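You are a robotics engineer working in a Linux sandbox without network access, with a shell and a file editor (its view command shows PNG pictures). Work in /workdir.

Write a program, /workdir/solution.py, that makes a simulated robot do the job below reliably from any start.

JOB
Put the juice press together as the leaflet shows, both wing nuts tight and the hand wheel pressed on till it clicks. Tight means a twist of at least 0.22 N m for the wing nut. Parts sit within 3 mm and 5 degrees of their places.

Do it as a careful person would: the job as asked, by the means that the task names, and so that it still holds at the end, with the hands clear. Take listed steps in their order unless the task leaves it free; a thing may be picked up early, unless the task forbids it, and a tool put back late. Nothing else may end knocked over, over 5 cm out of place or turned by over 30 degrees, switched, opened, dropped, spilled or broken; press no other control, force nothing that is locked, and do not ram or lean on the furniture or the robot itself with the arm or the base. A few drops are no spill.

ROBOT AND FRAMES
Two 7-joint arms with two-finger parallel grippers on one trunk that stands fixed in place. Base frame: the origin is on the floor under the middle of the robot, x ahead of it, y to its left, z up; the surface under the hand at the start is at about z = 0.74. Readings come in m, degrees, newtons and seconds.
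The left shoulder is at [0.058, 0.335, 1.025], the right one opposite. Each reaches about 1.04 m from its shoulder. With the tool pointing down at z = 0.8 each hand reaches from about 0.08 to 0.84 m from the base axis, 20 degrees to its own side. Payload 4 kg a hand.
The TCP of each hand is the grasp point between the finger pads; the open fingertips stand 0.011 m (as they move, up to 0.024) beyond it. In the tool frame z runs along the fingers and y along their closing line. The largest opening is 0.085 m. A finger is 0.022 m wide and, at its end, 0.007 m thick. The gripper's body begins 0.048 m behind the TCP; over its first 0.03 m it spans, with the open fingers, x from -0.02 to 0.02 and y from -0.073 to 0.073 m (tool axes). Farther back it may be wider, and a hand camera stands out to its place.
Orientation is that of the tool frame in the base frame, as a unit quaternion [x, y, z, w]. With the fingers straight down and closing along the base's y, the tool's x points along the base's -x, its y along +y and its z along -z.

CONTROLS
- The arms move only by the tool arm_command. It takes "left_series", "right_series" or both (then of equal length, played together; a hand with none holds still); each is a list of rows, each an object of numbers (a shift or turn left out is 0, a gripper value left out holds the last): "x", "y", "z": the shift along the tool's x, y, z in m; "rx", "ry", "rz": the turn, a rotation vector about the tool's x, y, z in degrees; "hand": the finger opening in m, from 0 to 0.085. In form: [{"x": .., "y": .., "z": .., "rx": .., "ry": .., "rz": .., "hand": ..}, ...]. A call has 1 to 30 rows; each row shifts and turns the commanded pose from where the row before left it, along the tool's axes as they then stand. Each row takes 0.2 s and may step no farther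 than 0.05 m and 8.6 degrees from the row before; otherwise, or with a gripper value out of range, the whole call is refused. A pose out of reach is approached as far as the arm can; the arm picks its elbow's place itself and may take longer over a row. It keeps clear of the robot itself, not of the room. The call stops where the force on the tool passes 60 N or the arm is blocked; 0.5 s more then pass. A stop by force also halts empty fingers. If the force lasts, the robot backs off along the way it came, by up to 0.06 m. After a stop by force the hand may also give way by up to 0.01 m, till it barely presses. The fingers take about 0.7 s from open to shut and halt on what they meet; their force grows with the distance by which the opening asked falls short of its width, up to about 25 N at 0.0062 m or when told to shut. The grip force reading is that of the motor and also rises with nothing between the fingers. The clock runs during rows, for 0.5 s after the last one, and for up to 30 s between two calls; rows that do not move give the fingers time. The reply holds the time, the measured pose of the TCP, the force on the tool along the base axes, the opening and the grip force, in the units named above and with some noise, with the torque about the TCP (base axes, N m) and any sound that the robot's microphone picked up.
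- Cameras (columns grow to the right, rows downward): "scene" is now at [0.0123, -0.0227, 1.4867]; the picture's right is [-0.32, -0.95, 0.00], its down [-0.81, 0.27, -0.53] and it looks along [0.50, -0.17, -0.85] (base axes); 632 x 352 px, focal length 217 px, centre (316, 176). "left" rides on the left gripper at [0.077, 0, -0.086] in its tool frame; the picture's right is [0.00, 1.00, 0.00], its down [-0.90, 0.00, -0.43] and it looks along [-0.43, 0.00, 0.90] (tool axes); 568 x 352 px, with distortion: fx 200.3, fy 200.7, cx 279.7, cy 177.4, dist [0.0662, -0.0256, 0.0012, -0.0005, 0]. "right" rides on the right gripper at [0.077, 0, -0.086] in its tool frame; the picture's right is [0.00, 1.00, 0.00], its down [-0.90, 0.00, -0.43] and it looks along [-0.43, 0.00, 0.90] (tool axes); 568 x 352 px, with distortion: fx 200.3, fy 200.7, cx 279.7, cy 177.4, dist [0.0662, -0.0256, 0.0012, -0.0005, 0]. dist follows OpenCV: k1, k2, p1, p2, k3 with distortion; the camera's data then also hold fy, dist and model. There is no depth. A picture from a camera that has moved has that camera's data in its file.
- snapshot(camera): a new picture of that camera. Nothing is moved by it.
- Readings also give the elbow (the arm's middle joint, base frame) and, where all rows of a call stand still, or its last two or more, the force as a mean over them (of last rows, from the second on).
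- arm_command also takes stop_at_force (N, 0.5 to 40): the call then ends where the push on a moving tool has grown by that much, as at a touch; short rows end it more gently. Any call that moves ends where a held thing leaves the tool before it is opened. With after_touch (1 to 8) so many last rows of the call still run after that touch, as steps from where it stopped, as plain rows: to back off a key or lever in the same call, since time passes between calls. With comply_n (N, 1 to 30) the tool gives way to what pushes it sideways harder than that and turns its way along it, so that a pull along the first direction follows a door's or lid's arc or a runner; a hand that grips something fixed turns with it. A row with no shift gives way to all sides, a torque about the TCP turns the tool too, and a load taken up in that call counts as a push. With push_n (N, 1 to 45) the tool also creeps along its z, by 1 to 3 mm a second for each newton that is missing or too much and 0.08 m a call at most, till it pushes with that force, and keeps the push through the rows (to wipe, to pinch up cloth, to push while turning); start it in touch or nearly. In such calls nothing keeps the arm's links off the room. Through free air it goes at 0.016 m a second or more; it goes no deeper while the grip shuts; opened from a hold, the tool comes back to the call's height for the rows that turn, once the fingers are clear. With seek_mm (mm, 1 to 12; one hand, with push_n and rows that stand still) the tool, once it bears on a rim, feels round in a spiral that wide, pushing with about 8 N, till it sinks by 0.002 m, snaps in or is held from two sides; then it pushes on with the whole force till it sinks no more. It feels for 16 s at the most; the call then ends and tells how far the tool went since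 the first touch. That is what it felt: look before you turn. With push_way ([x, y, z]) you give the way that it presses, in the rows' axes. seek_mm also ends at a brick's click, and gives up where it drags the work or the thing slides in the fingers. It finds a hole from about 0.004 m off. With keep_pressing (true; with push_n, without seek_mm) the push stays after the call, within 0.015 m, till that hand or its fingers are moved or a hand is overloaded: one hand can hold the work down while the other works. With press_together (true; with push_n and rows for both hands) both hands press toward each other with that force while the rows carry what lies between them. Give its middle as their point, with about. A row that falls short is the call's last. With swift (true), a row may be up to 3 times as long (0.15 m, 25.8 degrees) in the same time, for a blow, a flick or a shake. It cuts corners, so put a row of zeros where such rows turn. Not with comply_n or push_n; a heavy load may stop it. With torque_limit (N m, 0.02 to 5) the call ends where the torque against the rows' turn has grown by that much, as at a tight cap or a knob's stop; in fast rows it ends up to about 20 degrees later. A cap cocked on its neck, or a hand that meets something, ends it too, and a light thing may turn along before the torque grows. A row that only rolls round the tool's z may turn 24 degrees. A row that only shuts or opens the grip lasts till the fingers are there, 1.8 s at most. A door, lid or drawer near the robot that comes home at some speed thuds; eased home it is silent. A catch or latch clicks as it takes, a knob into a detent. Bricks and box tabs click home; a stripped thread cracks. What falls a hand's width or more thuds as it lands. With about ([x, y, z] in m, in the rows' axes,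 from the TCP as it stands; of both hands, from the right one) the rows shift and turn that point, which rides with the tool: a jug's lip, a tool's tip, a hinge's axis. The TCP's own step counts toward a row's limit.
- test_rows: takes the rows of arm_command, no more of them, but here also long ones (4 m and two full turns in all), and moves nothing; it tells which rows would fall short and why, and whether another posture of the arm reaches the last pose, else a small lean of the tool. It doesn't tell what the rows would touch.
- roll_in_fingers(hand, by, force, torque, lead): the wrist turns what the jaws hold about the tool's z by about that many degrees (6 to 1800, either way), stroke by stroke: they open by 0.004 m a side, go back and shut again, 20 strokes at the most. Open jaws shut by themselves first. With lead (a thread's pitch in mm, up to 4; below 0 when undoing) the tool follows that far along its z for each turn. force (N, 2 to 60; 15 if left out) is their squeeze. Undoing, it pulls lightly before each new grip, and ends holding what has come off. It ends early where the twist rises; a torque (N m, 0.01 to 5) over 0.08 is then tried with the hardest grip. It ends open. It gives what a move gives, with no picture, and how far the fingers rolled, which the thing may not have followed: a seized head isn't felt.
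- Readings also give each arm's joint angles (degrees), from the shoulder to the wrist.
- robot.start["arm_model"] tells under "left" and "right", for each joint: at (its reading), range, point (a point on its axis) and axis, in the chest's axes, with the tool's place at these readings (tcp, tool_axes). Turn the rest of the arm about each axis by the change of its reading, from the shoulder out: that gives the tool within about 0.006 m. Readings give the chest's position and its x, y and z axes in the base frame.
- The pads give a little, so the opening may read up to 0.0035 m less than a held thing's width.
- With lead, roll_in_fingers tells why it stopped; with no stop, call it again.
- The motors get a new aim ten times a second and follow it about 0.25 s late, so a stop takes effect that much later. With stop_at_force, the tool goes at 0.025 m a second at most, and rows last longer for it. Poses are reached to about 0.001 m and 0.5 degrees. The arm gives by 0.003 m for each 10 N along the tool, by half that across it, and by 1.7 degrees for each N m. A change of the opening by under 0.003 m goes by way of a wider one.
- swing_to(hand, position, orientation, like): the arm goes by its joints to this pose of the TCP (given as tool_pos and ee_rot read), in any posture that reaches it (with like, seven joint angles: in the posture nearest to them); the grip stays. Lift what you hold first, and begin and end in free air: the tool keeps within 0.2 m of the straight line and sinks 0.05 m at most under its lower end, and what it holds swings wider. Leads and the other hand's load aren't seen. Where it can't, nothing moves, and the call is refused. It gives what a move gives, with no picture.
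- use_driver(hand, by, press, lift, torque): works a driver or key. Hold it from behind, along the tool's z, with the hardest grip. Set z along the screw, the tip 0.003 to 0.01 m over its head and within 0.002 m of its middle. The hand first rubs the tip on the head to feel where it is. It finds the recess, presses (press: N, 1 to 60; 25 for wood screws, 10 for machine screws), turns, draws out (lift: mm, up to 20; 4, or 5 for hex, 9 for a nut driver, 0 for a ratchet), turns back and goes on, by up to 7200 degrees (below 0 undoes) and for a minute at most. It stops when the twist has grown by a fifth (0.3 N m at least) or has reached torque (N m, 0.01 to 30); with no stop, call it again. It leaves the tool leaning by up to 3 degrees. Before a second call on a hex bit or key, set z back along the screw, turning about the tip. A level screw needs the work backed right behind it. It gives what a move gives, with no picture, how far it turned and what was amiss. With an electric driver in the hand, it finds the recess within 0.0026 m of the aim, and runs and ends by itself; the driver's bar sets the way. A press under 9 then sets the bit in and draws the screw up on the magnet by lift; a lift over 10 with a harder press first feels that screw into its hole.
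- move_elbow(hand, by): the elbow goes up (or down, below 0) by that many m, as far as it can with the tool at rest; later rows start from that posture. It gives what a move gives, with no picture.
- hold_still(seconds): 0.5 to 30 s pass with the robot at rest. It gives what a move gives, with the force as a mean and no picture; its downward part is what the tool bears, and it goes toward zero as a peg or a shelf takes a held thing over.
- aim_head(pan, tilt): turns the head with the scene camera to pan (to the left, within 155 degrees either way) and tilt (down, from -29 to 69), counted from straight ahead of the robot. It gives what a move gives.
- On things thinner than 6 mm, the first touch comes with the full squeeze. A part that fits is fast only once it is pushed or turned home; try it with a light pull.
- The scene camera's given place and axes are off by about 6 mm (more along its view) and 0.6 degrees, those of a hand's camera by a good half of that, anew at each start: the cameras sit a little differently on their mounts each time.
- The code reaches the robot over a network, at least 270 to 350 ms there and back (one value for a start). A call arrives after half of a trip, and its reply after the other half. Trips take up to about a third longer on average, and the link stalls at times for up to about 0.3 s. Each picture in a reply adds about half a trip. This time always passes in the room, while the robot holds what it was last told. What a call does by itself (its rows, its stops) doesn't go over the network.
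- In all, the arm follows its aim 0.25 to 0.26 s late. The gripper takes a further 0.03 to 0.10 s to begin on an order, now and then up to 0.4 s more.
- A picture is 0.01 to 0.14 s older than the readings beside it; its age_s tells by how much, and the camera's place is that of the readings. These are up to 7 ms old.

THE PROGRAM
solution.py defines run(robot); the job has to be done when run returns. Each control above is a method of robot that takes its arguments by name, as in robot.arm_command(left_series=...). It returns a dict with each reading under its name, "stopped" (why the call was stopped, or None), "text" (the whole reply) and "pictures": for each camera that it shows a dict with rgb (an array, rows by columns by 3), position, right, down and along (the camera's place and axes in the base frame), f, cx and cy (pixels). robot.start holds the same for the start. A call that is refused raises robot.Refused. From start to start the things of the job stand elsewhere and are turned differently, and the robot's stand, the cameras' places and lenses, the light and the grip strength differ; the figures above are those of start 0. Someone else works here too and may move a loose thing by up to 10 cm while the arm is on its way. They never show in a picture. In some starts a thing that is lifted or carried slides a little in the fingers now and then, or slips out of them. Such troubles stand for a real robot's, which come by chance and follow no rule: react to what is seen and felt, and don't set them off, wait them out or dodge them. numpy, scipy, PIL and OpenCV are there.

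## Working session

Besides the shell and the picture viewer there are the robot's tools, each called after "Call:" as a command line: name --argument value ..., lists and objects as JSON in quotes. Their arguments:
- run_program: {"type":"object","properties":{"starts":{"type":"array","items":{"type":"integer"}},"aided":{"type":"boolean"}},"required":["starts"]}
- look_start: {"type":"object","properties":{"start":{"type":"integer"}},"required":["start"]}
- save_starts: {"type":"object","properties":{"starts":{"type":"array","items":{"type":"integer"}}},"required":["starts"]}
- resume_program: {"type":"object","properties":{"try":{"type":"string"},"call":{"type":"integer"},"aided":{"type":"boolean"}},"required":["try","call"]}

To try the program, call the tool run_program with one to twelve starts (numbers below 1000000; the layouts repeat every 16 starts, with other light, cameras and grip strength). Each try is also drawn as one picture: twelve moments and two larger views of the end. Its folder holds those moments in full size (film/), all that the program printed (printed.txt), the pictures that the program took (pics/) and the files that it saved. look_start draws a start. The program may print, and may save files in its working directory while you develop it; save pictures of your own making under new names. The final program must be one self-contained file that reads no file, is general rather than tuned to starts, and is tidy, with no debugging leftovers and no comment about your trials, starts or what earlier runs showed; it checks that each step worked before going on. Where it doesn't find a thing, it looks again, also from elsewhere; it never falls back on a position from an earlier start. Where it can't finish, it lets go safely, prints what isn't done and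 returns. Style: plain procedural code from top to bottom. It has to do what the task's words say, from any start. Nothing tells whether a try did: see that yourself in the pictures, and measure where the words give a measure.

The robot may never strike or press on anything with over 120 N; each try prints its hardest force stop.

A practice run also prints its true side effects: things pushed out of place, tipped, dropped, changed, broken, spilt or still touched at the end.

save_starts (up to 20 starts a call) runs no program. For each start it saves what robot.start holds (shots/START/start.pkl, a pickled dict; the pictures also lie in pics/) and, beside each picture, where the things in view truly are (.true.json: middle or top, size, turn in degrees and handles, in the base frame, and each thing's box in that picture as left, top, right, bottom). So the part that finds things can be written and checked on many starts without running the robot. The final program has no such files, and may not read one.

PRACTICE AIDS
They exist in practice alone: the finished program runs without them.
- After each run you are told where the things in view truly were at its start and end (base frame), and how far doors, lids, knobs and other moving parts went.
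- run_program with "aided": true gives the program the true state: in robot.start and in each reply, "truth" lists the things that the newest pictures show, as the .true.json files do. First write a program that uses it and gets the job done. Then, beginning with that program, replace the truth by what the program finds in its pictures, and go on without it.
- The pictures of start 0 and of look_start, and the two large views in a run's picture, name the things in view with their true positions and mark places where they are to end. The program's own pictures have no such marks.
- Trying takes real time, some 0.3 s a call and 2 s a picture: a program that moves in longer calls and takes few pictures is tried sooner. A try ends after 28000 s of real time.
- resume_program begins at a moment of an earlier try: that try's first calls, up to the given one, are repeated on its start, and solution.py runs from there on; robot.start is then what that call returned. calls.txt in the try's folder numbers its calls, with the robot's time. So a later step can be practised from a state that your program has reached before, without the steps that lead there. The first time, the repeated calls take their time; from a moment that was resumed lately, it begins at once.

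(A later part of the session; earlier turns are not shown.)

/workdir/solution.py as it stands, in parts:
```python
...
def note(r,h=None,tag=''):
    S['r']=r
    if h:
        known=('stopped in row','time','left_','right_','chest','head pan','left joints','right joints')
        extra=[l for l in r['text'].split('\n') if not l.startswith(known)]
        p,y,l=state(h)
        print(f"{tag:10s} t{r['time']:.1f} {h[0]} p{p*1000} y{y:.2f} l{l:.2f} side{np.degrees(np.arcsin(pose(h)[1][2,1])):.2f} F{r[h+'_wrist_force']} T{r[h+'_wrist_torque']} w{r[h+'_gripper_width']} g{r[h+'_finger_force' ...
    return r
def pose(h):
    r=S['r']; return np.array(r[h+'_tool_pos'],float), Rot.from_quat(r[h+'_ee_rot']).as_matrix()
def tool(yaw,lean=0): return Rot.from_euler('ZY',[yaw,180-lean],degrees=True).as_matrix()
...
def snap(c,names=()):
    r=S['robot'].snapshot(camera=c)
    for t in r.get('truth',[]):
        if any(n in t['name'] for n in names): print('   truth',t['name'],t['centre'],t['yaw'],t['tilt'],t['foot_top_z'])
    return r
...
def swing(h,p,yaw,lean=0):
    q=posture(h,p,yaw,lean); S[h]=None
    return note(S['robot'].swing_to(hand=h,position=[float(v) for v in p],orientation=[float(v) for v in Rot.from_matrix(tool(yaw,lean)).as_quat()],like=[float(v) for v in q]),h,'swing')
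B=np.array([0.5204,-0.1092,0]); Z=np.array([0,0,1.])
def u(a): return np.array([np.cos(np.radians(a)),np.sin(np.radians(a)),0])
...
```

```bash
mkdir -p /workdir/src; cd /workdir; cat > src/10_head.py <<'E'
"""Put the juice press together: drain plate, strainer, staves, hoop, head, wing nuts, hand wheel.

Lengths are in m and angles in degrees. A hand pose is (x, y, z, yaw, lean): the closing line of the
fingers stays level, and the tool leans about it.
"""
from types import SimpleNamespace as Record

import cv2
import numpy as np
from scipy.ndimage import map_coordinates
from scipy.optimize import least_squares, linear_sum_assignment
from scipy.spatial.transform import Rotation

HANDS = ('right', 'left')
SHOULDER = {'left': np.array([0.058, 0.335, 1.025]), 'right': np.array([0.058, -0.335, 1.025])}
PARK = {'left': np.array([0.30, 0.50, 1.12, 210, 0]), 'right': np.array([0.30, -0.55, 1.12, 150, 0])}
UPPER_ARM, FOREARM, WRIST = 0.4208, 0.3143, 0.309
CAMERA_PLACE = np.array([0.077, 0, -0.086])
OPEN = 0.085
TABLE = 0.74
UP = np.array([0.0, 0.0, 1.0])

now = Record()


class Trouble(Exception):
    """A step cannot be finished."""


# ---------------------------------------------------------------- geometry

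def wrap(angle, period=360):
    return (angle + period / 2) % period - period / 2


def direction(angle):
    return np.stack([np.cos(np.radians(angle)), np.sin(np.radians(angle))], -1)


def bearing(vector):
    return np.degrees(np.arctan2(vector[..., 1], vector[..., 0]))


def placed(points, place):
    """Points of a thing's own frame, for the thing standing at (x, y, yaw)."""
    points = np.array(points, float)
    c, s = direction(place[2])
    points[..., :2] = points[..., :2] @ [[c, s], [-s, c]] + place[:2]
    return points


def axes(pose):
    """The tool's axes, as columns."""
    pose = np.asarray(pose, float)
    (c, s), (cl, sl) = np.moveaxis(direction(pose[..., 3]), -1, 0), np.moveaxis(direction(pose[..., 4]), -1, 0)
    return np.stack([np.stack(row, -1) for row in ((-c * cl, -s, c * sl), (-s * cl, c, s * sl), (-sl, 0 * c, -cl))], -2)


def shoulder_to_wrist(hand, pose):
    return pose[..., :3] - WRIST * axes(pose)[..., 2] - SHOULDER[hand]


def unwound(hand, pose):
    """The same pose, with the yaw counted so that it lies within the wrist's range of roll."""
    pose = np.array(pose, float)
    natural = bearing(shoulder_to_wrist(hand, pose)) + 180
    pose[..., 3] = natural + wrap(pose[..., 3] - natural)
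    return pose


def posture(hand, poses):
    """Joint angles with the elbow up, and how much reach the arm has to spare there."""
    poses = np.atleast_2d(poses)
    wrist = shoulder_to_wrist(hand, poses)
    span = np.linalg.norm(wrist, axis=1)
    j4 = np.arccos(np.clip((span ** 2 - UPPER_ARM ** 2 - FOREARM ** 2) / (2 * UPPER_ARM * FOREARM), -1, 1))
    j2 = np.arccos(wrist[:, 2] / span) - np.arctan2(FOREARM * np.sin(j4), UPPER_ARM + FOREARM * np.cos(j4))
    j1, j2, j4 = bearing(wrist), np.degrees(j2), np.degrees(j4)
    forearm = Rotation.from_euler('ZY', np.c_[j1, j2 + j4], degrees=True)
    j5, j6, j7 = (forearm.inv() * Rotation.from_matrix(axes(poses))).as_euler('ZYZ', degrees=True).T
    j7 = wrap(j7 + 180)
    side = 1 if hand == 'right' else -1
    joints = np.c_[side * j1, j2, 0 * j1, j4, -side * j5, j6, -side * j7]
    angles_spare = np.min([142 - j4, 115 - j6, j6 - 8, 160 - abs(j7), 162 - abs(poses[:, 3] - j1 - 180)], axis=0)
    return joints, np.minimum(UPPER_ARM + FOREARM - 0.008 - span, 0.003 * angles_spare)


def spare_reach(hand, poses):
    return posture(hand, poses)[1]


# ---------------------------------------------------------------- moving the arms

def measured(hand):
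    return np.array(now.reply[hand + '_tool_pos']), Rotation.from_quat(now.reply[hand + '_ee_rot']).as_matrix()


def pose_of(hand):
    position, frame = measured(hand)
    return unwound(hand, np.r_[position, bearing(frame[:, 1]) - 90, np.degrees(np.arctan2(-frame[2, 0], -frame[2, 2]))])


def width(hand):
    return now.reply[hand + '_gripper_width']


def play(hand, rows, **options):
    """Send rows to one arm; tells why it stopped early, if it did."""
    rows = [{key: float(value) for key, value in row.items()} for row in rows]
    now.aim[hand] = None
    now.reply = now.robot.arm_command(**{hand + '_series': rows}, **options)
    return now.reply['stopped']


def set_fingers(hand, opening):
    aim = now.aim[hand]
    play(hand, [{'hand': opening}])
    now.aim[hand] = aim


def shift(hand, step, **options):
    """Move straight by a step given in base axes."""
    count = int(np.linalg.norm(step) / 0.04) + 1
    return play(hand, [dict(zip('xyz', measured(hand)[1].T @ step / count))] * count, **options)


def follow(hand, path, opening=None):
    """Move through the poses of a path, a row each."""
    position, frame = now.aim[hand] or measured(hand)
    rows = []
    for pose, next_frame in zip(path, axes(path)):
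        turn = Rotation.from_matrix(frame.T @ next_frame).as_rotvec(degrees=True)
        rows.append(dict(zip(('x', 'y', 'z', 'rx', 'ry', 'rz'), np.r_[frame.T @ (pose[:3] - position), turn])))
        position, frame = pose[:3], next_frame
    if opening is not None:
        rows[0]['hand'] = opening
    for first in range(0, len(rows), 30):
        if play(hand, rows[first:first + 30]):
            return False
    reached, reached_frame = measured(hand)
    lag = Rotation.from_matrix(frame.T @ reached_frame).as_rotvec()
    if np.linalg.norm(reached - position) > 0.005 or np.linalg.norm(lag) > 0.02:
        return False
    now.aim[hand] = position + 0.3 * (reached - position), frame @ Rotation.from_rotvec(0.3 * lag).as_matrix()
    return True


def line(start, goal, step=0.035):
    """Poses from after the start to the goal, near enough to each other to be rows."""
    change = goal - start
    count = int(max(np.linalg.norm(change[:3]) / step, np.linalg.norm(change[3:]) / 7.5)) + 1
    return start + change * np.arange(1, count + 1)[:, None] / count


def swing(hand, pose):
    """Go by the joints into the elbow-up posture at this pose."""
    now.aim[hand] = None
    now.reply = now.robot.swing_to(hand=hand, position=pose[:3].tolist(), like=posture(hand, pose)[0][0].tolist(),
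                                   orientation=Rotation.from_matrix(axes(pose)).as_quat().tolist())

E
cat > dev/hook_log.py <<'E'

# ======== dev logging
np.set_printoptions(precision=4,suppress=True,linewidth=190)
import pickle, time as _time
class _Spy:
    def __init__(s,r): s.r=r; s.start=r.start; s.Refused=r.Refused; s.n=0; s.truth={}; s.shots=[]
    def __getattr__(s,name):
        def call(**kw):
            r=getattr(s.r,name)(**kw); s.n+=1
            if name=='snapshot':
                s.last_truth=r.get('truth',[]); print(f'  [{s.n}] pic',kw['camera'])
                if globals().get('TRUTH_HOOK'): TRUTH_HOOK(s.last_truth)
                return r
            if name=='test_rows': return r
            h=kw.get('hand') or ('left' if 'left_series' in kw else 'right')
            known=('stopped in row','time','left_','right_','chest','head pan','left joints','right joints')
            extra=[l[:150] for l in r['text'].split('\n') if not l.startswith(known)]
            R=Rotation.from_quat(r[h+'_ee_rot']).as_matrix(); p=np.array(r[h+'_tool_pos'])*1000
            y=(bearing(R[:,1])-90)%360; l=np.degrees(np.arctan2(-R[2,0],-R[2,2])); sd=np.degrees(np.arcsin(R[2,1]))
            import sys
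            who=[]; f=sys._getframe(1)
            while f and len(who)<2:
                if f.f_code.co_name not in ('play','follow','shift'): who.append(f.f_code.co_name)
                f=f.f_back
            opts={k:v for k,v in kw.items() if not k.endswith('series') and k not in('hand','position','orientation','like')}
            print(f"  [{s.n}] t{r['time']:.1f} {who[1][:9]}>{who[0][:9]} {h[0]} {p[0]:.1f} {p[1]:.1f} {p[2]:.1f} y{y:.1f} l{l:.1f} s{sd:.1f} F{r[h+'_wrist_force']} T{r[h+'_wrist_torque']} w{r[h+'_gripper_width']*1000:.1f} q{np.round(r[h+'_joint angles']).astype(int).tolist()}".replace(', ',','),opts or '',(r['stopped'] or '').split('; the commanded')[0].replace('the force on the tool changed by as much as was asked','TOUCH').replace('stopped in row','row').replace(' (left hand)','').replace(' (right hand)','')[:200],extra or '')
            return r
        return call
E
cat > dev/t_collect.py <<'E'
def look(hand): return now.robot.snapshot(camera=hand)['pictures'][hand]
def proj0(p,P):
    P=np.array(P,float).reshape(-1,3)-p['position']; D=p['dist']
    c=np.c_[P@p['right'],P@p['down'],P@p['along']]
    x=c[:,0]/c[:,2];y=c[:,1]/c[:,2];r2=np.minimum(x*x+y*y,3.2)
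    k=1+D[0]*r2+D[1]*r2*r2
    return np.c_[p['f']*x*k+p['cx'],p['fy']*y*k+p['cy']]
def go(h,pose,opening=None):
    follow(h,line(pose_of(h),unwound(h,pose)),opening)
def view(h,target,roll,lean,z,bias):
    hd=bearing(target[:2]-SHOULDER[h][:2]); pose=np.array([0,0,z,hd+180+roll,lean]); R=axes(pose)
    d=R@Rotation.from_euler('y',-25.5+bias,degrees=True).apply(UP); cam=R@CAMERA_PLACE
    pose[:2]=(target-d*(target[2]-z-cam[2])/d[2]-cam)[:2]
    pose[0]=min(pose[0],0.6)
    for i in range(60):
        pose=unwound(h,pose)
        if spare_reach(h,pose)[0]>0.005: break
        pose[:2]-=0.005*direction(hd)
    return pose
def run(robot):
    now.robot=_Spy(robot); now.reply=robot.start; now.aim={'left':None,'right':None}
    T={}
    def keep():
        for t in now.robot.last_truth:
            T.setdefault(t['name'],[])
            if not any(np.linalg.norm(np.array(t['centre'])-u['centre'])<0.01 for u in T[t['name']]): T[t['name']].append(t)
    swing('left',np.array([0.36,0.42,1.13,185,-22]))
    swing('right',np.array([0.36,-0.45,1.13,175,-22]))
    pics=[]
    for h,x,y in (('right',.36,-.45),('right',.58,-.42),('right',.56,-.14),('right',.36,-.14),('right',None,None),('left',.36,.42),('left',.58,.36),('left',.56,.1),('left',.36,.1)):
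        if x is None: go(h,PARK[h]); continue
        go(h,np.array([x,y,1.13,180,-22])); pics.append(look(h)); keep()
    X,Y=np.meshgrid(np.arange(.25,.8,.004),np.arange(-.5,.3,.004),indexing='ij')
    p=pics[3]; uv=proj0(p,np.c_[X.ravel(),Y.ravel(),0*X.ravel()+0.775]).astype(np.float32).reshape(X.shape+(2,))
    i=cv2.remap(p['rgb'],uv[...,0],uv[...,1],cv2.INTER_LINEAR).astype(np.float32)+8
    red=((i[...,0]/i[...,1]>1.6)&(i[...,2]/i[...,1]>0.85)).astype(np.float32)
    k=cv2.circle(np.zeros((51,51),np.float32),(25,25),23,1,-1); a=np.unravel_index(cv2.filter2D(red,-1,k).argmax(),X.shape)
    B=np.array([X[a],Y[a],0.78]); print('base',B)
    rack=np.mean([t['centre'] for t in T['oak stave']],axis=0); print('rack',rack,len(T['oak stave']))
    def hovers(h,names):
        for n,z in names:
            t=T[n][0]; c=np.array(t['centre']); hd=bearing(c[:2]-SHOULDER[h][:2])
            yaw=hd+180+(wrap(t['yaw']-hd,180) if n=='press head' else np.random.uniform(-30,30))
            pose=unwound(h,np.r_[c[:2],z,yaw,0])
            if spare_reach(h,pose)[0]<0 or np.linalg.norm(c[:2]-B[:2])<0.22 and z<0.9 or np.linalg.norm(c[:2]-rack[:2])<0.22 and z<0.9: pose[2]=0.94; 
            if spare_reach(h,pose)[0]<0: continue
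            top=pose.copy(); top[2]=0.99; cur=pose_of(h); up=cur.copy(); up[2]=max(0.99,cur[2])
            follow(h,np.vstack([line(cur,up),line(up,top),line(top,pose)])); look(h)
            follow(h,line(pose,top))
    h='left'
    for tg,roll,lean,z,bias in ((rack,-70,0,1.0,8),(rack,0,-20,1.0,8),(rack,80,0,1.0,8),(B,140,0,1.0,10),(B,70,0,1.0,10),(B,0,-25,1.0,10),(B,-70,0,1.0,10),(B,-140,0,1.0,10)):
        go(h,view(h,tg,roll,lean,z,bias)); look(h)
    hovers(h,(('drain plate',0.83),('juice strainer',0.83)))
    go(h,PARK[h])
    h='right'
    for tg,roll,lean,z,bias in ((B,-140,0,1.0,10),(B,-70,-20,1.06,10),(B,0,0,0.99,10),(B,70,-20,1.0,10),(B,140,0,1.0,10),(rack,70,0,1.0,8),(rack,0,-25,1.0,8)):
        go(h,view(h,tg,roll,lean,z,bias)); look(h)
    hovers(h,(('basket hoop',0.83),('press head',0.91)))
E
cat src/10_head.py dev/hook_log.py dev/t_collect.py > solution.py; python - <<'E'
import sys; sys.path.insert(0,'/workdir')
from solution import *
from scipy.spatial.transform import Rotation as Rot
for y,l in ((30,10),(200,-25)): print(abs(axes([0,0,0,y,l])-Rot.from_euler('ZY',[y,180-l],degrees=True).as_matrix()).max())
for h,x,y in (('right',.36,-.45),('right',.58,-.42),('right',.56,-.14),('right',.36,-.14),('left',.36,.42),('left',.58,.36),('left',.56,.1),('left',.36,.1)):
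    print(h,posture(h,unwound(h,np.array([x,y,1.13,180,-22]))))
for h in HANDS:
  print(posture(h,PARK[h]))
  for roll,lean in ((140,0),(70,0),(0,-25),(-70,-20),(-140,0)):
    v=view(h,np.array([.55,-.25,.78]),roll,lean,1.0,10); print(h,v,posture(h,v))
E
```

```text
2.220446049250313e-16
1.6653345369377348e-16
right (array([[-31.6937, -13.029 ,  -0.    , 106.3975, -12.2447,  68.1197,  34.4151]]), array([0.1068]))
right (array([[-11.8177,  13.9159,  -0.    ,  79.1755,  -4.8398,  65.4092,  12.9968]]), array([0.1488]))
right (array([[ 26.7873,  16.3728,   0.    ,  75.8583,  10.4713,  68.2691, -28.9988]]), array([0.1402]))
right (array([[ 46.3153,  -5.9309,   0.    , 100.8677,  16.7257,  70.2712, -49.9423]]), array([0.1234]))
left (array([[-24.5312, -15.0438,   0.    , 107.7571,  -9.6989,  67.3996,  26.6937]]), array([0.1027]))
left (array([[-3.5215, 12.8073,  0.    , 80.6276, -1.4595, 64.6099,  3.8915]]), array([0.1512]))
left (array([[ 31.3172,  19.1265,  -0.    ,  71.9802,  11.9394,  70.2524, -33.5146]]), array([0.129]))
left (array([[ 51.6018,  -1.7834,  -0.    ,  97.0952,  18.0354,  71.4875, -55.3793]]), array([0.1305]))
(array([[-41.6188,   1.3419,  -0.    ,  91.7011,   0.    ,  86.957 ,  11.6188]]), array([0.0841]))
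right [  0.5432  -0.246    1.     329.8019   0.    ] (array([[ 10.3888,  27.185 ,   0.    ,  79.515 ,   0.    ,  73.3001, 139.4131]]), array([0.0618]))
right [  0.5514  -0.2423   1.     259.8019   0.    ] (array([[10.645 , 28.3501,  0.    , 77.5925,  0.    , 74.0574, 69.1569]]), array([0.1228]))
right [  0.4626  -0.2651   1.     189.8019 -25.    ] (array([[  9.8019,   1.7421,   0.    , 120.0438,  -0.    ,  33.2141,  -0.    ]]), array([0.0659]))
right [  0.5159  -0.1904   1.     119.8019 -20.    ] (array([[ 30.2424,  24.9046,   0.    ,  86.8138,  21.3721,  69.8008, -98.1641]]), array([0.1356]))
right [ 0.5449 -0.256   1.     49.8019  0.    ] (array([[   9.215 ,   27.185 ,    0.    ,   79.515 ,   -0.    ,   73.3001, -139.4131]]), array([0.0618]))
(array([[-34.2869,  -2.8579,   0.    ,  95.8264,   0.    ,  87.0315,   4.2869]]), array([0.0839]))
left [  0.4888  -0.1694   1.     270.0647   0.    ] (array([[  49.4989,   57.3452,   -0.    ,   22.216 ,    0.    ,  100.4388, -139.5636]]), array([0.0055]))
left [  0.4898  -0.1669   1.     200.0647   0.    ] (array([[ 49.296 ,  56.905 ,  -0.    ,  23.1593,  -0.    ,  99.9358, -69.3607]]), array([0.0066]))
left [  0.4929  -0.1821   1.     130.0647 -25.    ] (array([[49.9353, 35.3379, -0.    , 70.9634, -0.    , 48.6986,  0.    ]]), array([0.1221]))
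left [  0.5489  -0.1484   1.      60.0647 -20.    ] (array([[ 35.7812,  58.607 ,  -0.    ,  22.9462, -20.0037,  95.945 ,  81.6224]]), array([0.0064]))
left [ 0.4811 -0.1759  1.     -9.9353  0.    ] (array([[ 50.3717,  57.3452,  -0.    ,  22.216 ,  -0.    , 100.4388, 139.5636]]), array([0.0055]))
```

Call:
run_program --starts '[0,2,3]' --aided true

```text
start 0: the program ran to its end; ended at 123 s after 62 calls; force stops 0; side effects: none; picture: runs/009_start0/film.png
truly, at the start (base frame, m): drain plate middle [0.311, 0.102, 0.755], turned 132.0 degrees; juice strainer middle [0.473, 0.278, 0.757], turned 44.0 degrees; oak stave middle [0.464, 0.09, 0.802], turned -62.0 degrees; oak stave middle [0.482, 0.055, 0.802], turned -62.0 degrees; oak stave middle [0.501, 0.019, 0.802], turned -62.0 degrees; oak stave middle [0.52, -0.016, 0.802], turned -62.0 degrees; oak stave middle [0.539, -0.051, 0.802], turned -62.0 degrees; oak stave middle [0.558, -0.087, 0.802], turned -62.0 degrees; oak stave middle [0.525, 0.123, 0.802], turned -62.0 degrees; oak stave middle [0.544, 0.088, 0.802], turned -62.0 degrees; oak stave middle [0.563, 0.052, 0.802], turned -62.0 degrees; oak stave middle [0.582, 0.017, 0.802], turned -62.0 degrees; oak stave middle [0.601, -0.018, 0.802], turned -62.0 degrees; oak stave middle [0.619, -0.054, 0.802], turned -62.0 degrees; basket hoop middle [0.311, -0.398, 0.749], turned 9.0 degrees; press head middle [0.536, -0.463, 0.798], turned 61.0 degrees
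truly, at the end (base frame, m): drain plate middle [0.311, 0.102, 0.755], turned 132.0 degrees; juice strainer middle [0.473, 0.278, 0.757], turned 44.0 degrees; oak stave middle [0.464, 0.09, 0.802], turned -62.0 degrees; oak stave middle [0.482, 0.055, 0.802], turned -62.0 degrees; oak stave middle [0.501, 0.019, 0.802], turned -62.0 degrees; oak stave middle [0.52, -0.016, 0.802], turned -62.0 degrees; oak stave middle [0.539, -0.051, 0.802], turned -62.0 degrees; oak stave middle [0.558, -0.087, 0.802], turned -62.0 degrees; oak stave middle [0.525, 0.123, 0.802], turned -62.0 degrees; oak stave middle [0.544, 0.088, 0.802], turned -62.0 degrees; oak stave middle [0.563, 0.052, 0.802], turned -62.0 degrees; oak stave middle [0.582, 0.017, 0.802], turned -62.0 degrees; oak stave middle [0.601, -0.018, 0.802], turned -62.0 degrees; oak stave middle [0.619, -0.054, 0.802], turned -62.0 degrees; basket hoop middle [0.311, -0.398, 0.749], turned 9.0 degrees; press head middle [0.536, -0.463, 0.798], turned 61.0 degrees
 s-0.1 F[0.2,-0.4,-0.3] T[-0.04,0.0,0.02] w85.4 q[51,56,-22,27,18,98,65]   
  [33] pic left
  [34] t67.9 run>go l 431.5 -212.4 999.4 y344.7 l0.0 s-0.3 F[0.7,0.0,-0.7] T[0.03,0.0,0.01] w85.4 q[50,57,-29,26,25,99,133]   
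  [35] pic left
  [36] t75.1 run>hovers l 309.6 103.8 832.5 y151.4 l0.1 s0.0 F[-0.4,0.7,0.2] T[-0.01,-0.03,0.0] w85.4 q[40,24,-2,124,2,32,-15]   
  [37] pic left
  [38] t77.5 run>hovers l 310.2 102.9 990.9 y151.4 l-0.1 s0.1 F[0.0,0.0,-0.7] T[-0.04,0.0,-0.01] w85.4 q[39,8,-3,109,0,63,-14]   
  [39] t81.0 run>hovers l 471.8 278.0 828.8 y176.0 l0.0 s-0.3 F[-0.5,-0.1,-0.5] T[-0.02,-0.02,0.02] w85.4 q[15,31,11,110,-9,39,5]   
  [40] pic left
  [41] t83.3 run>hovers l 474.2 276.9 991.3 y175.9 l-0.0 s0.0 F[-0.5,0.8,-0.1] T[0.01,0.05,0.0] w85.4 q[17,18,13,96,-4,67,1]   
  [42] t86.2 run>go l 298.1 498.1 1122.2 y210.1 l0.3 s0.1 F[-0.5,0.5,0.5] T[0.0,0.05,0.02] w85.4 q[-3,-4,30,96,2,88,3]   
  [43] t90.0 run>go r 468.9 -268.8 998.5 y49.7 l-0.1 s0.0 F[0.4,-0.5,0.5] T[-0.04,0.01,0.02] w85.1 q[27,18,25,96,-8,68,-131]   
  [44] pic right
  [45] t93.4 run>go r 437.7 -200.7 1061.0 y119.6 l-20.0 s-0.2 F[-0.4,-0.6,0.4] T[-0.03,-0.03,0.0] w85.1 q[42,12,10,94,18,76,-97]   
  [46] pic right
  [47] t96.9 run>go r 477.7 -262.4 988.7 y189.9 l0.0 s0.1 F[0.2,0.8,0.0] T[0.0,-0.02,-0.03] w85.1 q[13,19,5,95,-2,66,2]   
  [48] pic right
  [49] t100.4 run>go r 460.0 -331.5 1000.6 y259.4 l-20.0 s0.1 F[0.1,-0.5,-0.5] T[-0.01,-0.01,0.02] w85.1 q[-22,16,-8,100,-20,66,102]   
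  [50] pic right
  [51] t103.9 run>go r 466.5 -259.1 999.1 y329.7 l-0.3 s0.1 F[-0.5,-0.7,0.6] T[0.04,0.0,0.01] w85.1 q[-7,19,-22,95,7,68,133]   
  [52] pic right
  [53] t107.1 run>go r 536.8 30.8 998.8 y286.3 l0.1 s-0.1 F[0.4,1.0,-0.2] T[-0.07,-0.03,0.03] w85.1 q[32,44,-13,52,9,86,64]   
  [54] pic right
  [55] t110.6 run>go r 481.6 -26.4 1001.4 y216.1 l-25.2 s-0.6 F[0.0,-0.1,0.8] T[-0.02,-0.02,-0.02] w85.1 q[35,15,-1,103,-1,36,2]   
  [56] pic right
  [57] t115.0 run>hovers r 312.6 -398.4 941.2 y185.2 l0.1 s-0.2 F[-0.9,0.2,0.5] T[0.01,0.02,0.06] w85.1 q[7,2,24,127,-1,52,22]   
  [58] pic right
  [59] t117.0 run>hovers r 311.1 -397.7 990.5 y185.3 l0.0 s0.3 F[0.3,0.1,-0.4] T[-0.01,0.0,-0.03] w85.1 q[8,-4,22,121,2,62,18]   
  [60] t120.4 run>hovers r 536.1 -463.6 910.5 y241.1 l-0.0 s0.0 F[-0.7,-0.1,0.1] T[-0.02,-0.04,-0.01] w85.1 q[-3,33,20,89,-12,60,87]   
  [61] pic right
  [62] t122.4 run>hovers r 536.1 -464.6 990.4 y241.1 l0.1 s0.1 F[0.5,-0.6,-0.9] T[-0.02,-0.01,-0.01] w85.1 q[-3,28,20,81,-10,72,85]

start 2: the program ran to its end; ended at 124 s after 62 calls; force stops 0; side effects: none; picture: runs/009_start2/film.png
truly, at the start (base frame, m): drain plate middle [0.288, 0.223, 0.755], turned 94.0 degrees; juice strainer middle [0.504, -0.023, 0.757], turned -111.0 degrees; oak stave middle [0.468, 0.274, 0.802], turned -95.0 degrees; oak stave middle [0.465, 0.234, 0.802], turned -95.0 degrees; oak stave middle [0.462, 0.194, 0.802], turned -95.0 degrees; oak stave middle [0.459, 0.154, 0.802], turned -95.0 degrees; oak stave middle [0.456, 0.114, 0.802], turned -95.0 degrees; oak stave middle [0.452, 0.074, 0.802], turned -95.0 degrees; oak stave middle [0.538, 0.268, 0.802], turned -95.0 degrees; oak stave middle [0.535, 0.228, 0.802], turned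 -95.0 degrees; oak stave middle [0.532, 0.188, 0.802], turned -95.0 degrees; oak stave middle [0.528, 0.148, 0.802], turned -95.0 degrees; oak stave middle [0.525, 0.109, 0.802], turned -95.0 degrees; oak stave middle [0.522, 0.069, 0.802], turned -95.0 degrees; basket hoop middle [0.324, -0.293, 0.749], turned -95.0 degrees; press head middle [0.501, -0.41, 0.798], turned -105.0 degrees
truly, at the end (base frame, m): drain plate middle [0.288, 0.223, 0.755], turned 94.0 degrees; juice strainer middle [0.504, -0.023, 0.757], turned -111.0 degrees; oak stave middle [0.468, 0.274, 0.802], turned -95.0 degrees; oak stave middle [0.465, 0.234, 0.802], turned -95.0 degrees; oak stave middle [0.462, 0.194, 0.802], turned -95.0 degrees; oak stave middle [0.459, 0.154, 0.802], turned -95.0 degrees; oak stave middle [0.456, 0.114, 0.802], turned -95.0 degrees; oak stave middle [0.452, 0.074, 0.802], turned -95.0 degrees; oak stave middle [0.538, 0.268, 0.802], turned -95.0 degrees; oak stave middle [0.535, 0.228, 0.802], turned -95.0 degrees; oak stave middle [0.532, 0.188, 0.802], turned -95.0 degrees; oak stave middle [0.528, 0.148, 0.802], turned -95.0 degrees; oak stave middle [0.525, 0.109, 0.802], turned -95.0 degrees; oak stave middle [0.522, 0.069, 0.802], turned -95.0 degrees; basket hoop middle [0.324, -0.293, 0.749], turned -95.0 degrees; press head middle [0.501, -0.41, 0.798], turned -105.0 degrees
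.7 l-0.1 s0.3 F[0.6,0.2,1.5] T[0.0,0.04,0.04] w85.1 q[44,54,-24,32,20,97,63]   
  [33] pic left
  [34] t66.4 run>go l 466.1 -162.1 1001.2 y349.6 l0.0 s-0.2 F[0.0,0.9,-0.3] T[-0.05,0.0,0.0] w85.1 q[41,54,-35,36,27,95,130]   
  [35] pic left
  [36] t72.4 run>hovers l 286.3 222.7 939.4 y133.1 l0.1 s0.3 F[0.2,0.7,0.9] T[-0.03,-0.01,0.03] w85.1 q[14,1,-11,128,0,51,22]   
  [37] pic left
  [38] t74.4 run>hovers l 286.5 222.9 989.2 y132.6 l-0.0 s-0.3 F[0.2,0.1,-0.2] T[0.04,-0.05,0.0] w85.1 q[13,-4,-11,121,0,62,23]   
  [39] t77.8 run>hovers l 504.8 -22.9 938.5 y153.3 l0.1 s0.0 F[-1.0,0.2,0.1] T[0.01,0.02,0.0] w85.1 q[33,41,-11,68,7,72,-17]   
  [40] pic left
  [41] t79.6 run>hovers l 504.7 -22.7 990.3 y153.3 l-0.0 s0.0 F[0.6,0.4,-0.8] T[0.01,-0.01,0.01] w85.1 q[33,38,-11,62,7,80,-16]   
  [42] t84.0 run>go l 299.2 500.0 1117.1 y210.0 l0.1 s0.1 F[0.0,-0.1,1.0] T[0.02,-0.01,-0.01] w85.1 q[-12,-4,22,97,1,87,4]   
  [43] t88.4 run>go r 468.4 -170.8 999.7 y62.4 l-0.4 s0.1 F[-0.6,0.0,-0.6] T[0.0,0.03,-0.01] w85.2 q[32,20,15,91,-5,70,-134]   
  [44] pic right
  [45] t91.7 run>go r 424.4 -110.2 1059.5 y132.4 l-20.0 s-0.1 F[-0.6,-0.3,0.2] T[0.04,0.0,0.0] w85.2 q[46,16,2,89,20,77,-98]   
  [46] pic right
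  [47] t95.8 run>go r 477.9 -161.5 988.1 y202.4 l-0.2 s-0.2 F[-0.4,-0.9,-0.1] T[-0.03,-0.01,0.02] w85.2 q[16,22,-8,90,3,68,-2]   
  [48] pic right
  [49] t99.2 run>go r 476.6 -233.5 999.2 y272.2 l-20.0 s0.4 F[0.3,0.4,0.2] T[0.03,0.04,0.02] w85.2 q[-17,20,-22,96,-14,65,95]   
  [50] pic right
  [51] t102.6 run>go r 467.9 -162.6 999.7 y342.2 l-0.3 s-0.1 F[0.1,0.9,-0.3] T[0.03,0.0,-0.04] w85.2 q[-1,24,-34,89,14,71,127]   
  [52] pic right
  [53] t106.8 run>go r 484.2 174.8 1000.6 y299.3 l0.3 s0.0 F[-0.5,-0.2,0.8] T[0.0,0.01,-0.01] w85.2 q[46,57,-20,24,17,100,65]   
  [54] pic right
  [55] t110.9 run>go r 445.8 115.9 998.8 y229.1 l-25.0 s0.1 F[0.0,-0.4,-0.4] T[0.0,-0.02,0.0] w85.2 q[43,25,-8,90,6,41,-5]   
  [56] pic right
  [57] t115.7 run>hovers r 323.6 -293.1 940.2 y179.5 l-0.0 s0.0 F[-0.2,0.1,0.3] T[-0.02,0.01,0.01] w85.2 q[20,2,12,126,-1,52,-7]   
  [58] pic right
  [59] t117.5 run>hovers r 321.8 -292.7 990.0 y179.7 l-0.2 s-0.0 F[0.3,0.8,-0.2] T[0.0,0.0,-0.02] w85.2 q[20,-2,12,120,0,62,-9]   
  [60] t122.1 run>hovers r 503.2 -410.2 911.0 y255.0 l-0.1 s-0.2 F[-0.5,-0.1,0.4] T[-0.01,0.02,0.0] w85.2 q[-2,27,13,98,-7,56,92]   
  [61] pic right
  [62] t124.2 run>hovers r 501.5 -409.3 990.0 y255.0 l-0.1 s-0.1 F[0.4,-1.0,0.0] T[-0.01,-0.01,-0.02] w85.2 q[0,22,15,90,-6,69,91]

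start 3: the program ran to its end; ended at 125 s after 62 calls; force stops 0; side effects: none; picture: runs/009_start3/film.png
truly, at the start (base frame, m): drain plate middle [0.29, 0.117, 0.755], turned -132.0 degrees; juice strainer middle [0.451, 0.253, 0.757], turned -177.0 degrees; oak stave middle [0.576, 0.127, 0.802], turned -95.0 degrees; oak stave middle [0.573, 0.087, 0.802], turned -95.0 degrees; oak stave middle [0.57, 0.047, 0.802], turned -95.0 degrees; oak stave middle [0.567, 0.008, 0.802], turned -95.0 degrees; oak stave middle [0.563, -0.032, 0.802], turned -95.0 degrees; oak stave middle [0.56, -0.072, 0.802], turned -95.0 degrees; oak stave middle [0.646, 0.122, 0.802], turned -95.0 degrees; oak stave middle [0.643, 0.082, 0.802], turned -95.0 degrees; oak stave middle [0.64, 0.042, 0.802], turned -95.0 degrees; oak stave middle [0.636, 0.002, 0.802], turned -95.0 degrees; oak stave middle [0.633, -0.038, 0.802], turned -95.0 degrees; oak stave middle [0.63, -0.078, 0.802], turned -95.0 degrees; basket hoop middle [0.35, -0.36, 0.749], turned -87.0 degrees; press head middle [0.565, -0.476, 0.798], turned 66.0 degrees
truly, at the end (base frame, m): drain plate middle [0.29, 0.117, 0.755], turned -132.0 degrees; juice strainer middle [0.451, 0.253, 0.757], turned -177.0 degrees; oak stave middle [0.576, 0.127, 0.802], turned -95.0 degrees; oak stave middle [0.573, 0.087, 0.802], turned -95.0 degrees; oak stave middle [0.57, 0.047, 0.802], turned -95.0 degrees; oak stave middle [0.567, 0.008, 0.802], turned -95.0 degrees; oak stave middle [0.563, -0.032, 0.802], turned -95.0 degrees; oak stave middle [0.56, -0.072, 0.802], turned -95.0 degrees; oak stave middle [0.646, 0.122, 0.802], turned -95.0 degrees; oak stave middle [0.643,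 0.082, 0.802], turned -95.0 degrees; oak stave middle [0.64, 0.042, 0.802], turned -95.0 degrees; oak stave middle [0.636, 0.002, 0.802], turned -95.0 degrees; oak stave middle [0.633, -0.038, 0.802], turned -95.0 degrees; oak stave middle [0.63, -0.078, 0.802], turned -95.0 degrees; basket hoop middle [0.35, -0.36, 0.749], turned -87.0 degrees; press head middle [0.565, -0.476, 0.798], turned 66.0 degrees
1 F[-0.2,1.0,-0.2] T[-0.01,-0.03,0.04] w85.2 q[48,56,-21,27,18,98,64]   
  [33] pic left
  [34] t68.2 run>go l 457.9 -195.0 999.7 y347.4 l-0.1 s-0.2 F[0.2,-1.1,0.1] T[0.03,0.0,-0.03] w85.2 q[47,58,-29,25,24,100,133]   
  [35] pic left
  [36] t75.2 run>hovers l 287.4 118.2 830.0 y155.8 l-0.1 s-0.2 F[0.4,0.3,0.8] T[0.03,-0.01,0.0] w85.2 q[40,22,-3,129,3,29,-22]   
  [37] pic left
  [38] t77.6 run>hovers l 289.9 116.5 989.8 y155.8 l-0.3 s-0.2 F[-0.5,-1.3,-0.5] T[0.02,0.02,0.03] w85.2 q[39,5,-5,113,1,62,-19]   
  [39] t81.0 run>hovers l 453.0 251.9 829.5 y193.1 l0.1 s0.2 F[-0.3,0.4,0.5] T[0.03,0.02,0.02] w85.2 q[19,30,11,113,-9,38,-15]   
  [40] pic left
  [41] t83.3 run>hovers l 450.9 253.6 988.7 y193.6 l0.0 s0.1 F[-0.2,0.0,-0.7] T[0.04,0.01,-0.02] w85.2 q[21,16,13,100,-4,65,-20]   
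  [42] t86.2 run>go l 301.0 500.5 1121.7 y210.1 l-0.0 s0.0 F[-0.2,-0.4,-0.5] T[-0.04,0.01,0.01] w85.2 q[-1,-4,32,96,2,88,3]   
  [43] t90.5 run>go r 472.6 -219.1 1001.6 y56.5 l-0.1 s0.2 F[-0.1,0.7,0.1] T[0.0,0.03,-0.01] w85.0 q[30,19,20,93,-7,70,-132]   
  [44] pic right
  [45] t93.8 run>go r 434.1 -152.6 1059.9 y126.6 l-20.2 s0.2 F[0.0,-0.2,-0.5] T[0.04,0.0,0.03] w85.0 q[45,14,6,91,19,77,-97]   
  [46] pic right
  [47] t97.1 run>go r 482.8 -210.3 991.3 y196.2 l-0.0 s-0.3 F[-0.1,0.3,-0.3] T[-0.03,0.01,-0.02] w85.0 q[14,21,-1,92,0,68,0]   
  [48] pic right
  [49] t100.6 run>go r 474.4 -281.3 1000.0 y266.2 l-20.0 s-0.0 F[0.2,0.4,-0.1] T[-0.01,-0.02,-0.01] w85.0 q[-19,18,-14,97,-17,66,98]   
  [50] pic right
  [51] t104.1 run>go r 470.4 -208.6 999.9 y336.3 l0.0 s-0.1 F[0.2,0.2,-1.1] T[0.0,-0.03,0.02] w85.0 q[-3,21,-28,92,10,70,130]   
  [52] pic right
  [53] t107.1 run>go r 598.4 37.1 997.3 y283.4 l0.1 s-0.2 F[0.1,-0.3,-1.1] T[-0.02,0.01,0.05] w85.0 q[32,55,-12,29,9,97,66]   
  [54] pic right
  [55] t111.2 run>go r 540.7 -14.2 999.3 y213.3 l-25.0 s0.1 F[0.9,-0.4,0.6] T[-0.02,0.0,0.01] w85.0 q[34,22,1,93,0,40,0]   
  [56] pic right
  [57] t115.5 run>hovers r 350.9 -360.6 939.3 y155.3 l0.2 s-0.1 F[-0.8,0.1,0.7] T[-0.02,0.06,-0.05] w85.0 q[15,6,23,122,-3,52,-14]   
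  [58] pic right
  [59] t117.2 run>hovers r 350.6 -358.6 990.7 y155.4 l0.0 s-0.1 F[1.2,0.6,-0.4] T[0.02,0.05,-0.01] w85.0 q[16,1,22,116,-1,62,-18]   
  [60] t122.2 run>hovers r 563.9 -475.7 909.3 y246.0 l0.2 s-0.1 F[-0.3,0.6,0.2] T[0.0,-0.05,-0.02] w85.0 q[-8,36,13,82,-8,63,89]   
  [61] pic right
  [62] t124.9 run>hovers r 563.3 -476.5 989.5 y245.9 l0.2 s0.1 F[-0.1,0.8,0.2] T[-0.02,0.03,0.0] w85.0 q[-9,32,13,74,-7,75,88]
```

```bash
cd /workdir; ls -la --time-style=full-iso runs/ runs/*/printed.txt | tail -22
```

```text
-rw-r--r--  1 agent agent 19273 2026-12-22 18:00:40.899883076 +0000 runs/005_start1/printed.txt
-rw-r--r--  1 agent agent  5254 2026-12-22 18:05:02.638924117 +0000 runs/006_start1/printed.txt
-rw-r--r--  1 agent agent  2510 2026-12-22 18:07:55.166619908 +0000 runs/007_start1/printed.txt
-rw-r--r--  1 agent agent  5290 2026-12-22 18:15:32.535505643 +0000 runs/008_start1/printed.txt
-rw-r--r--  1 agent agent  5040 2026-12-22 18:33:56.200830776 +0000 runs/009_start0/printed.txt
-rw-r--r--  1 agent agent  5029 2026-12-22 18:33:55.710120495 +0000 runs/009_start2/printed.txt
-rw-r--r--  1 agent agent  5049 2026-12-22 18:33:45.982492787 +0000 runs/009_start3/printed.txt

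runs/:
total 48
drwxr-xr-x 12 agent agent 4096 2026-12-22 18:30:46.689113195 +0000 .
drwxr-xr-x  8 agent agent 4096 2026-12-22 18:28:23.281726544 +0000 ..
drwxr-xr-x  3 agent agent 4096 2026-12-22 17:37:19.088977904 +0000 002_start5
drwxr-xr-x  4 agent agent 4096 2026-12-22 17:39:17.860982914 +0000 003_start5
drwxr-xr-x  4 agent agent 4096 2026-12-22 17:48:38.965006580 +0000 004_start1
drwxr-xr-x  4 agent agent 4096 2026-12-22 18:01:07.401038148 +0000 005_start1
drwxr-xr-x  4 agent agent 4096 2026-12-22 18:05:12.561048488 +0000 006_start1
drwxr-xr-x  4 agent agent 4096 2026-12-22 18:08:14.809056175 +0000 007_start1
drwxr-xr-x  4 agent agent 4096 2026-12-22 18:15:52.741075490 +0000 008_start1
drwxr-xr-x  4 agent agent 4096 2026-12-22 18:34:11.741121844 +0000 009_start0
drwxr-xr-x  4 agent agent 4096 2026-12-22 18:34:10.209121779 +0000 009_start2
drwxr-xr-x  4 agent agent 4096 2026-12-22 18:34:02.205121442 +0000 009_start3
```

```bash
cd /workdir; python - <<'E'
s=open('dev/hook_log.py').read()
s=s.replace("class _Spy:","_print=print\ndef log(*a):\n    with open('log.txt','a') as f: _print(*a,file=f)\ndef print(*a):\n    log(*a); _print(*a)\nclass _Spy:").replace("; print(f'  [","; log(f'  [").replace('            print(f"  [','            log(f"  [')
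open('dev/hook_log.py','w').write(s)
E
cat src/10_head.py dev/hook_log.py dev/t_collect.py > solution.py
```

```text
(no output)
```

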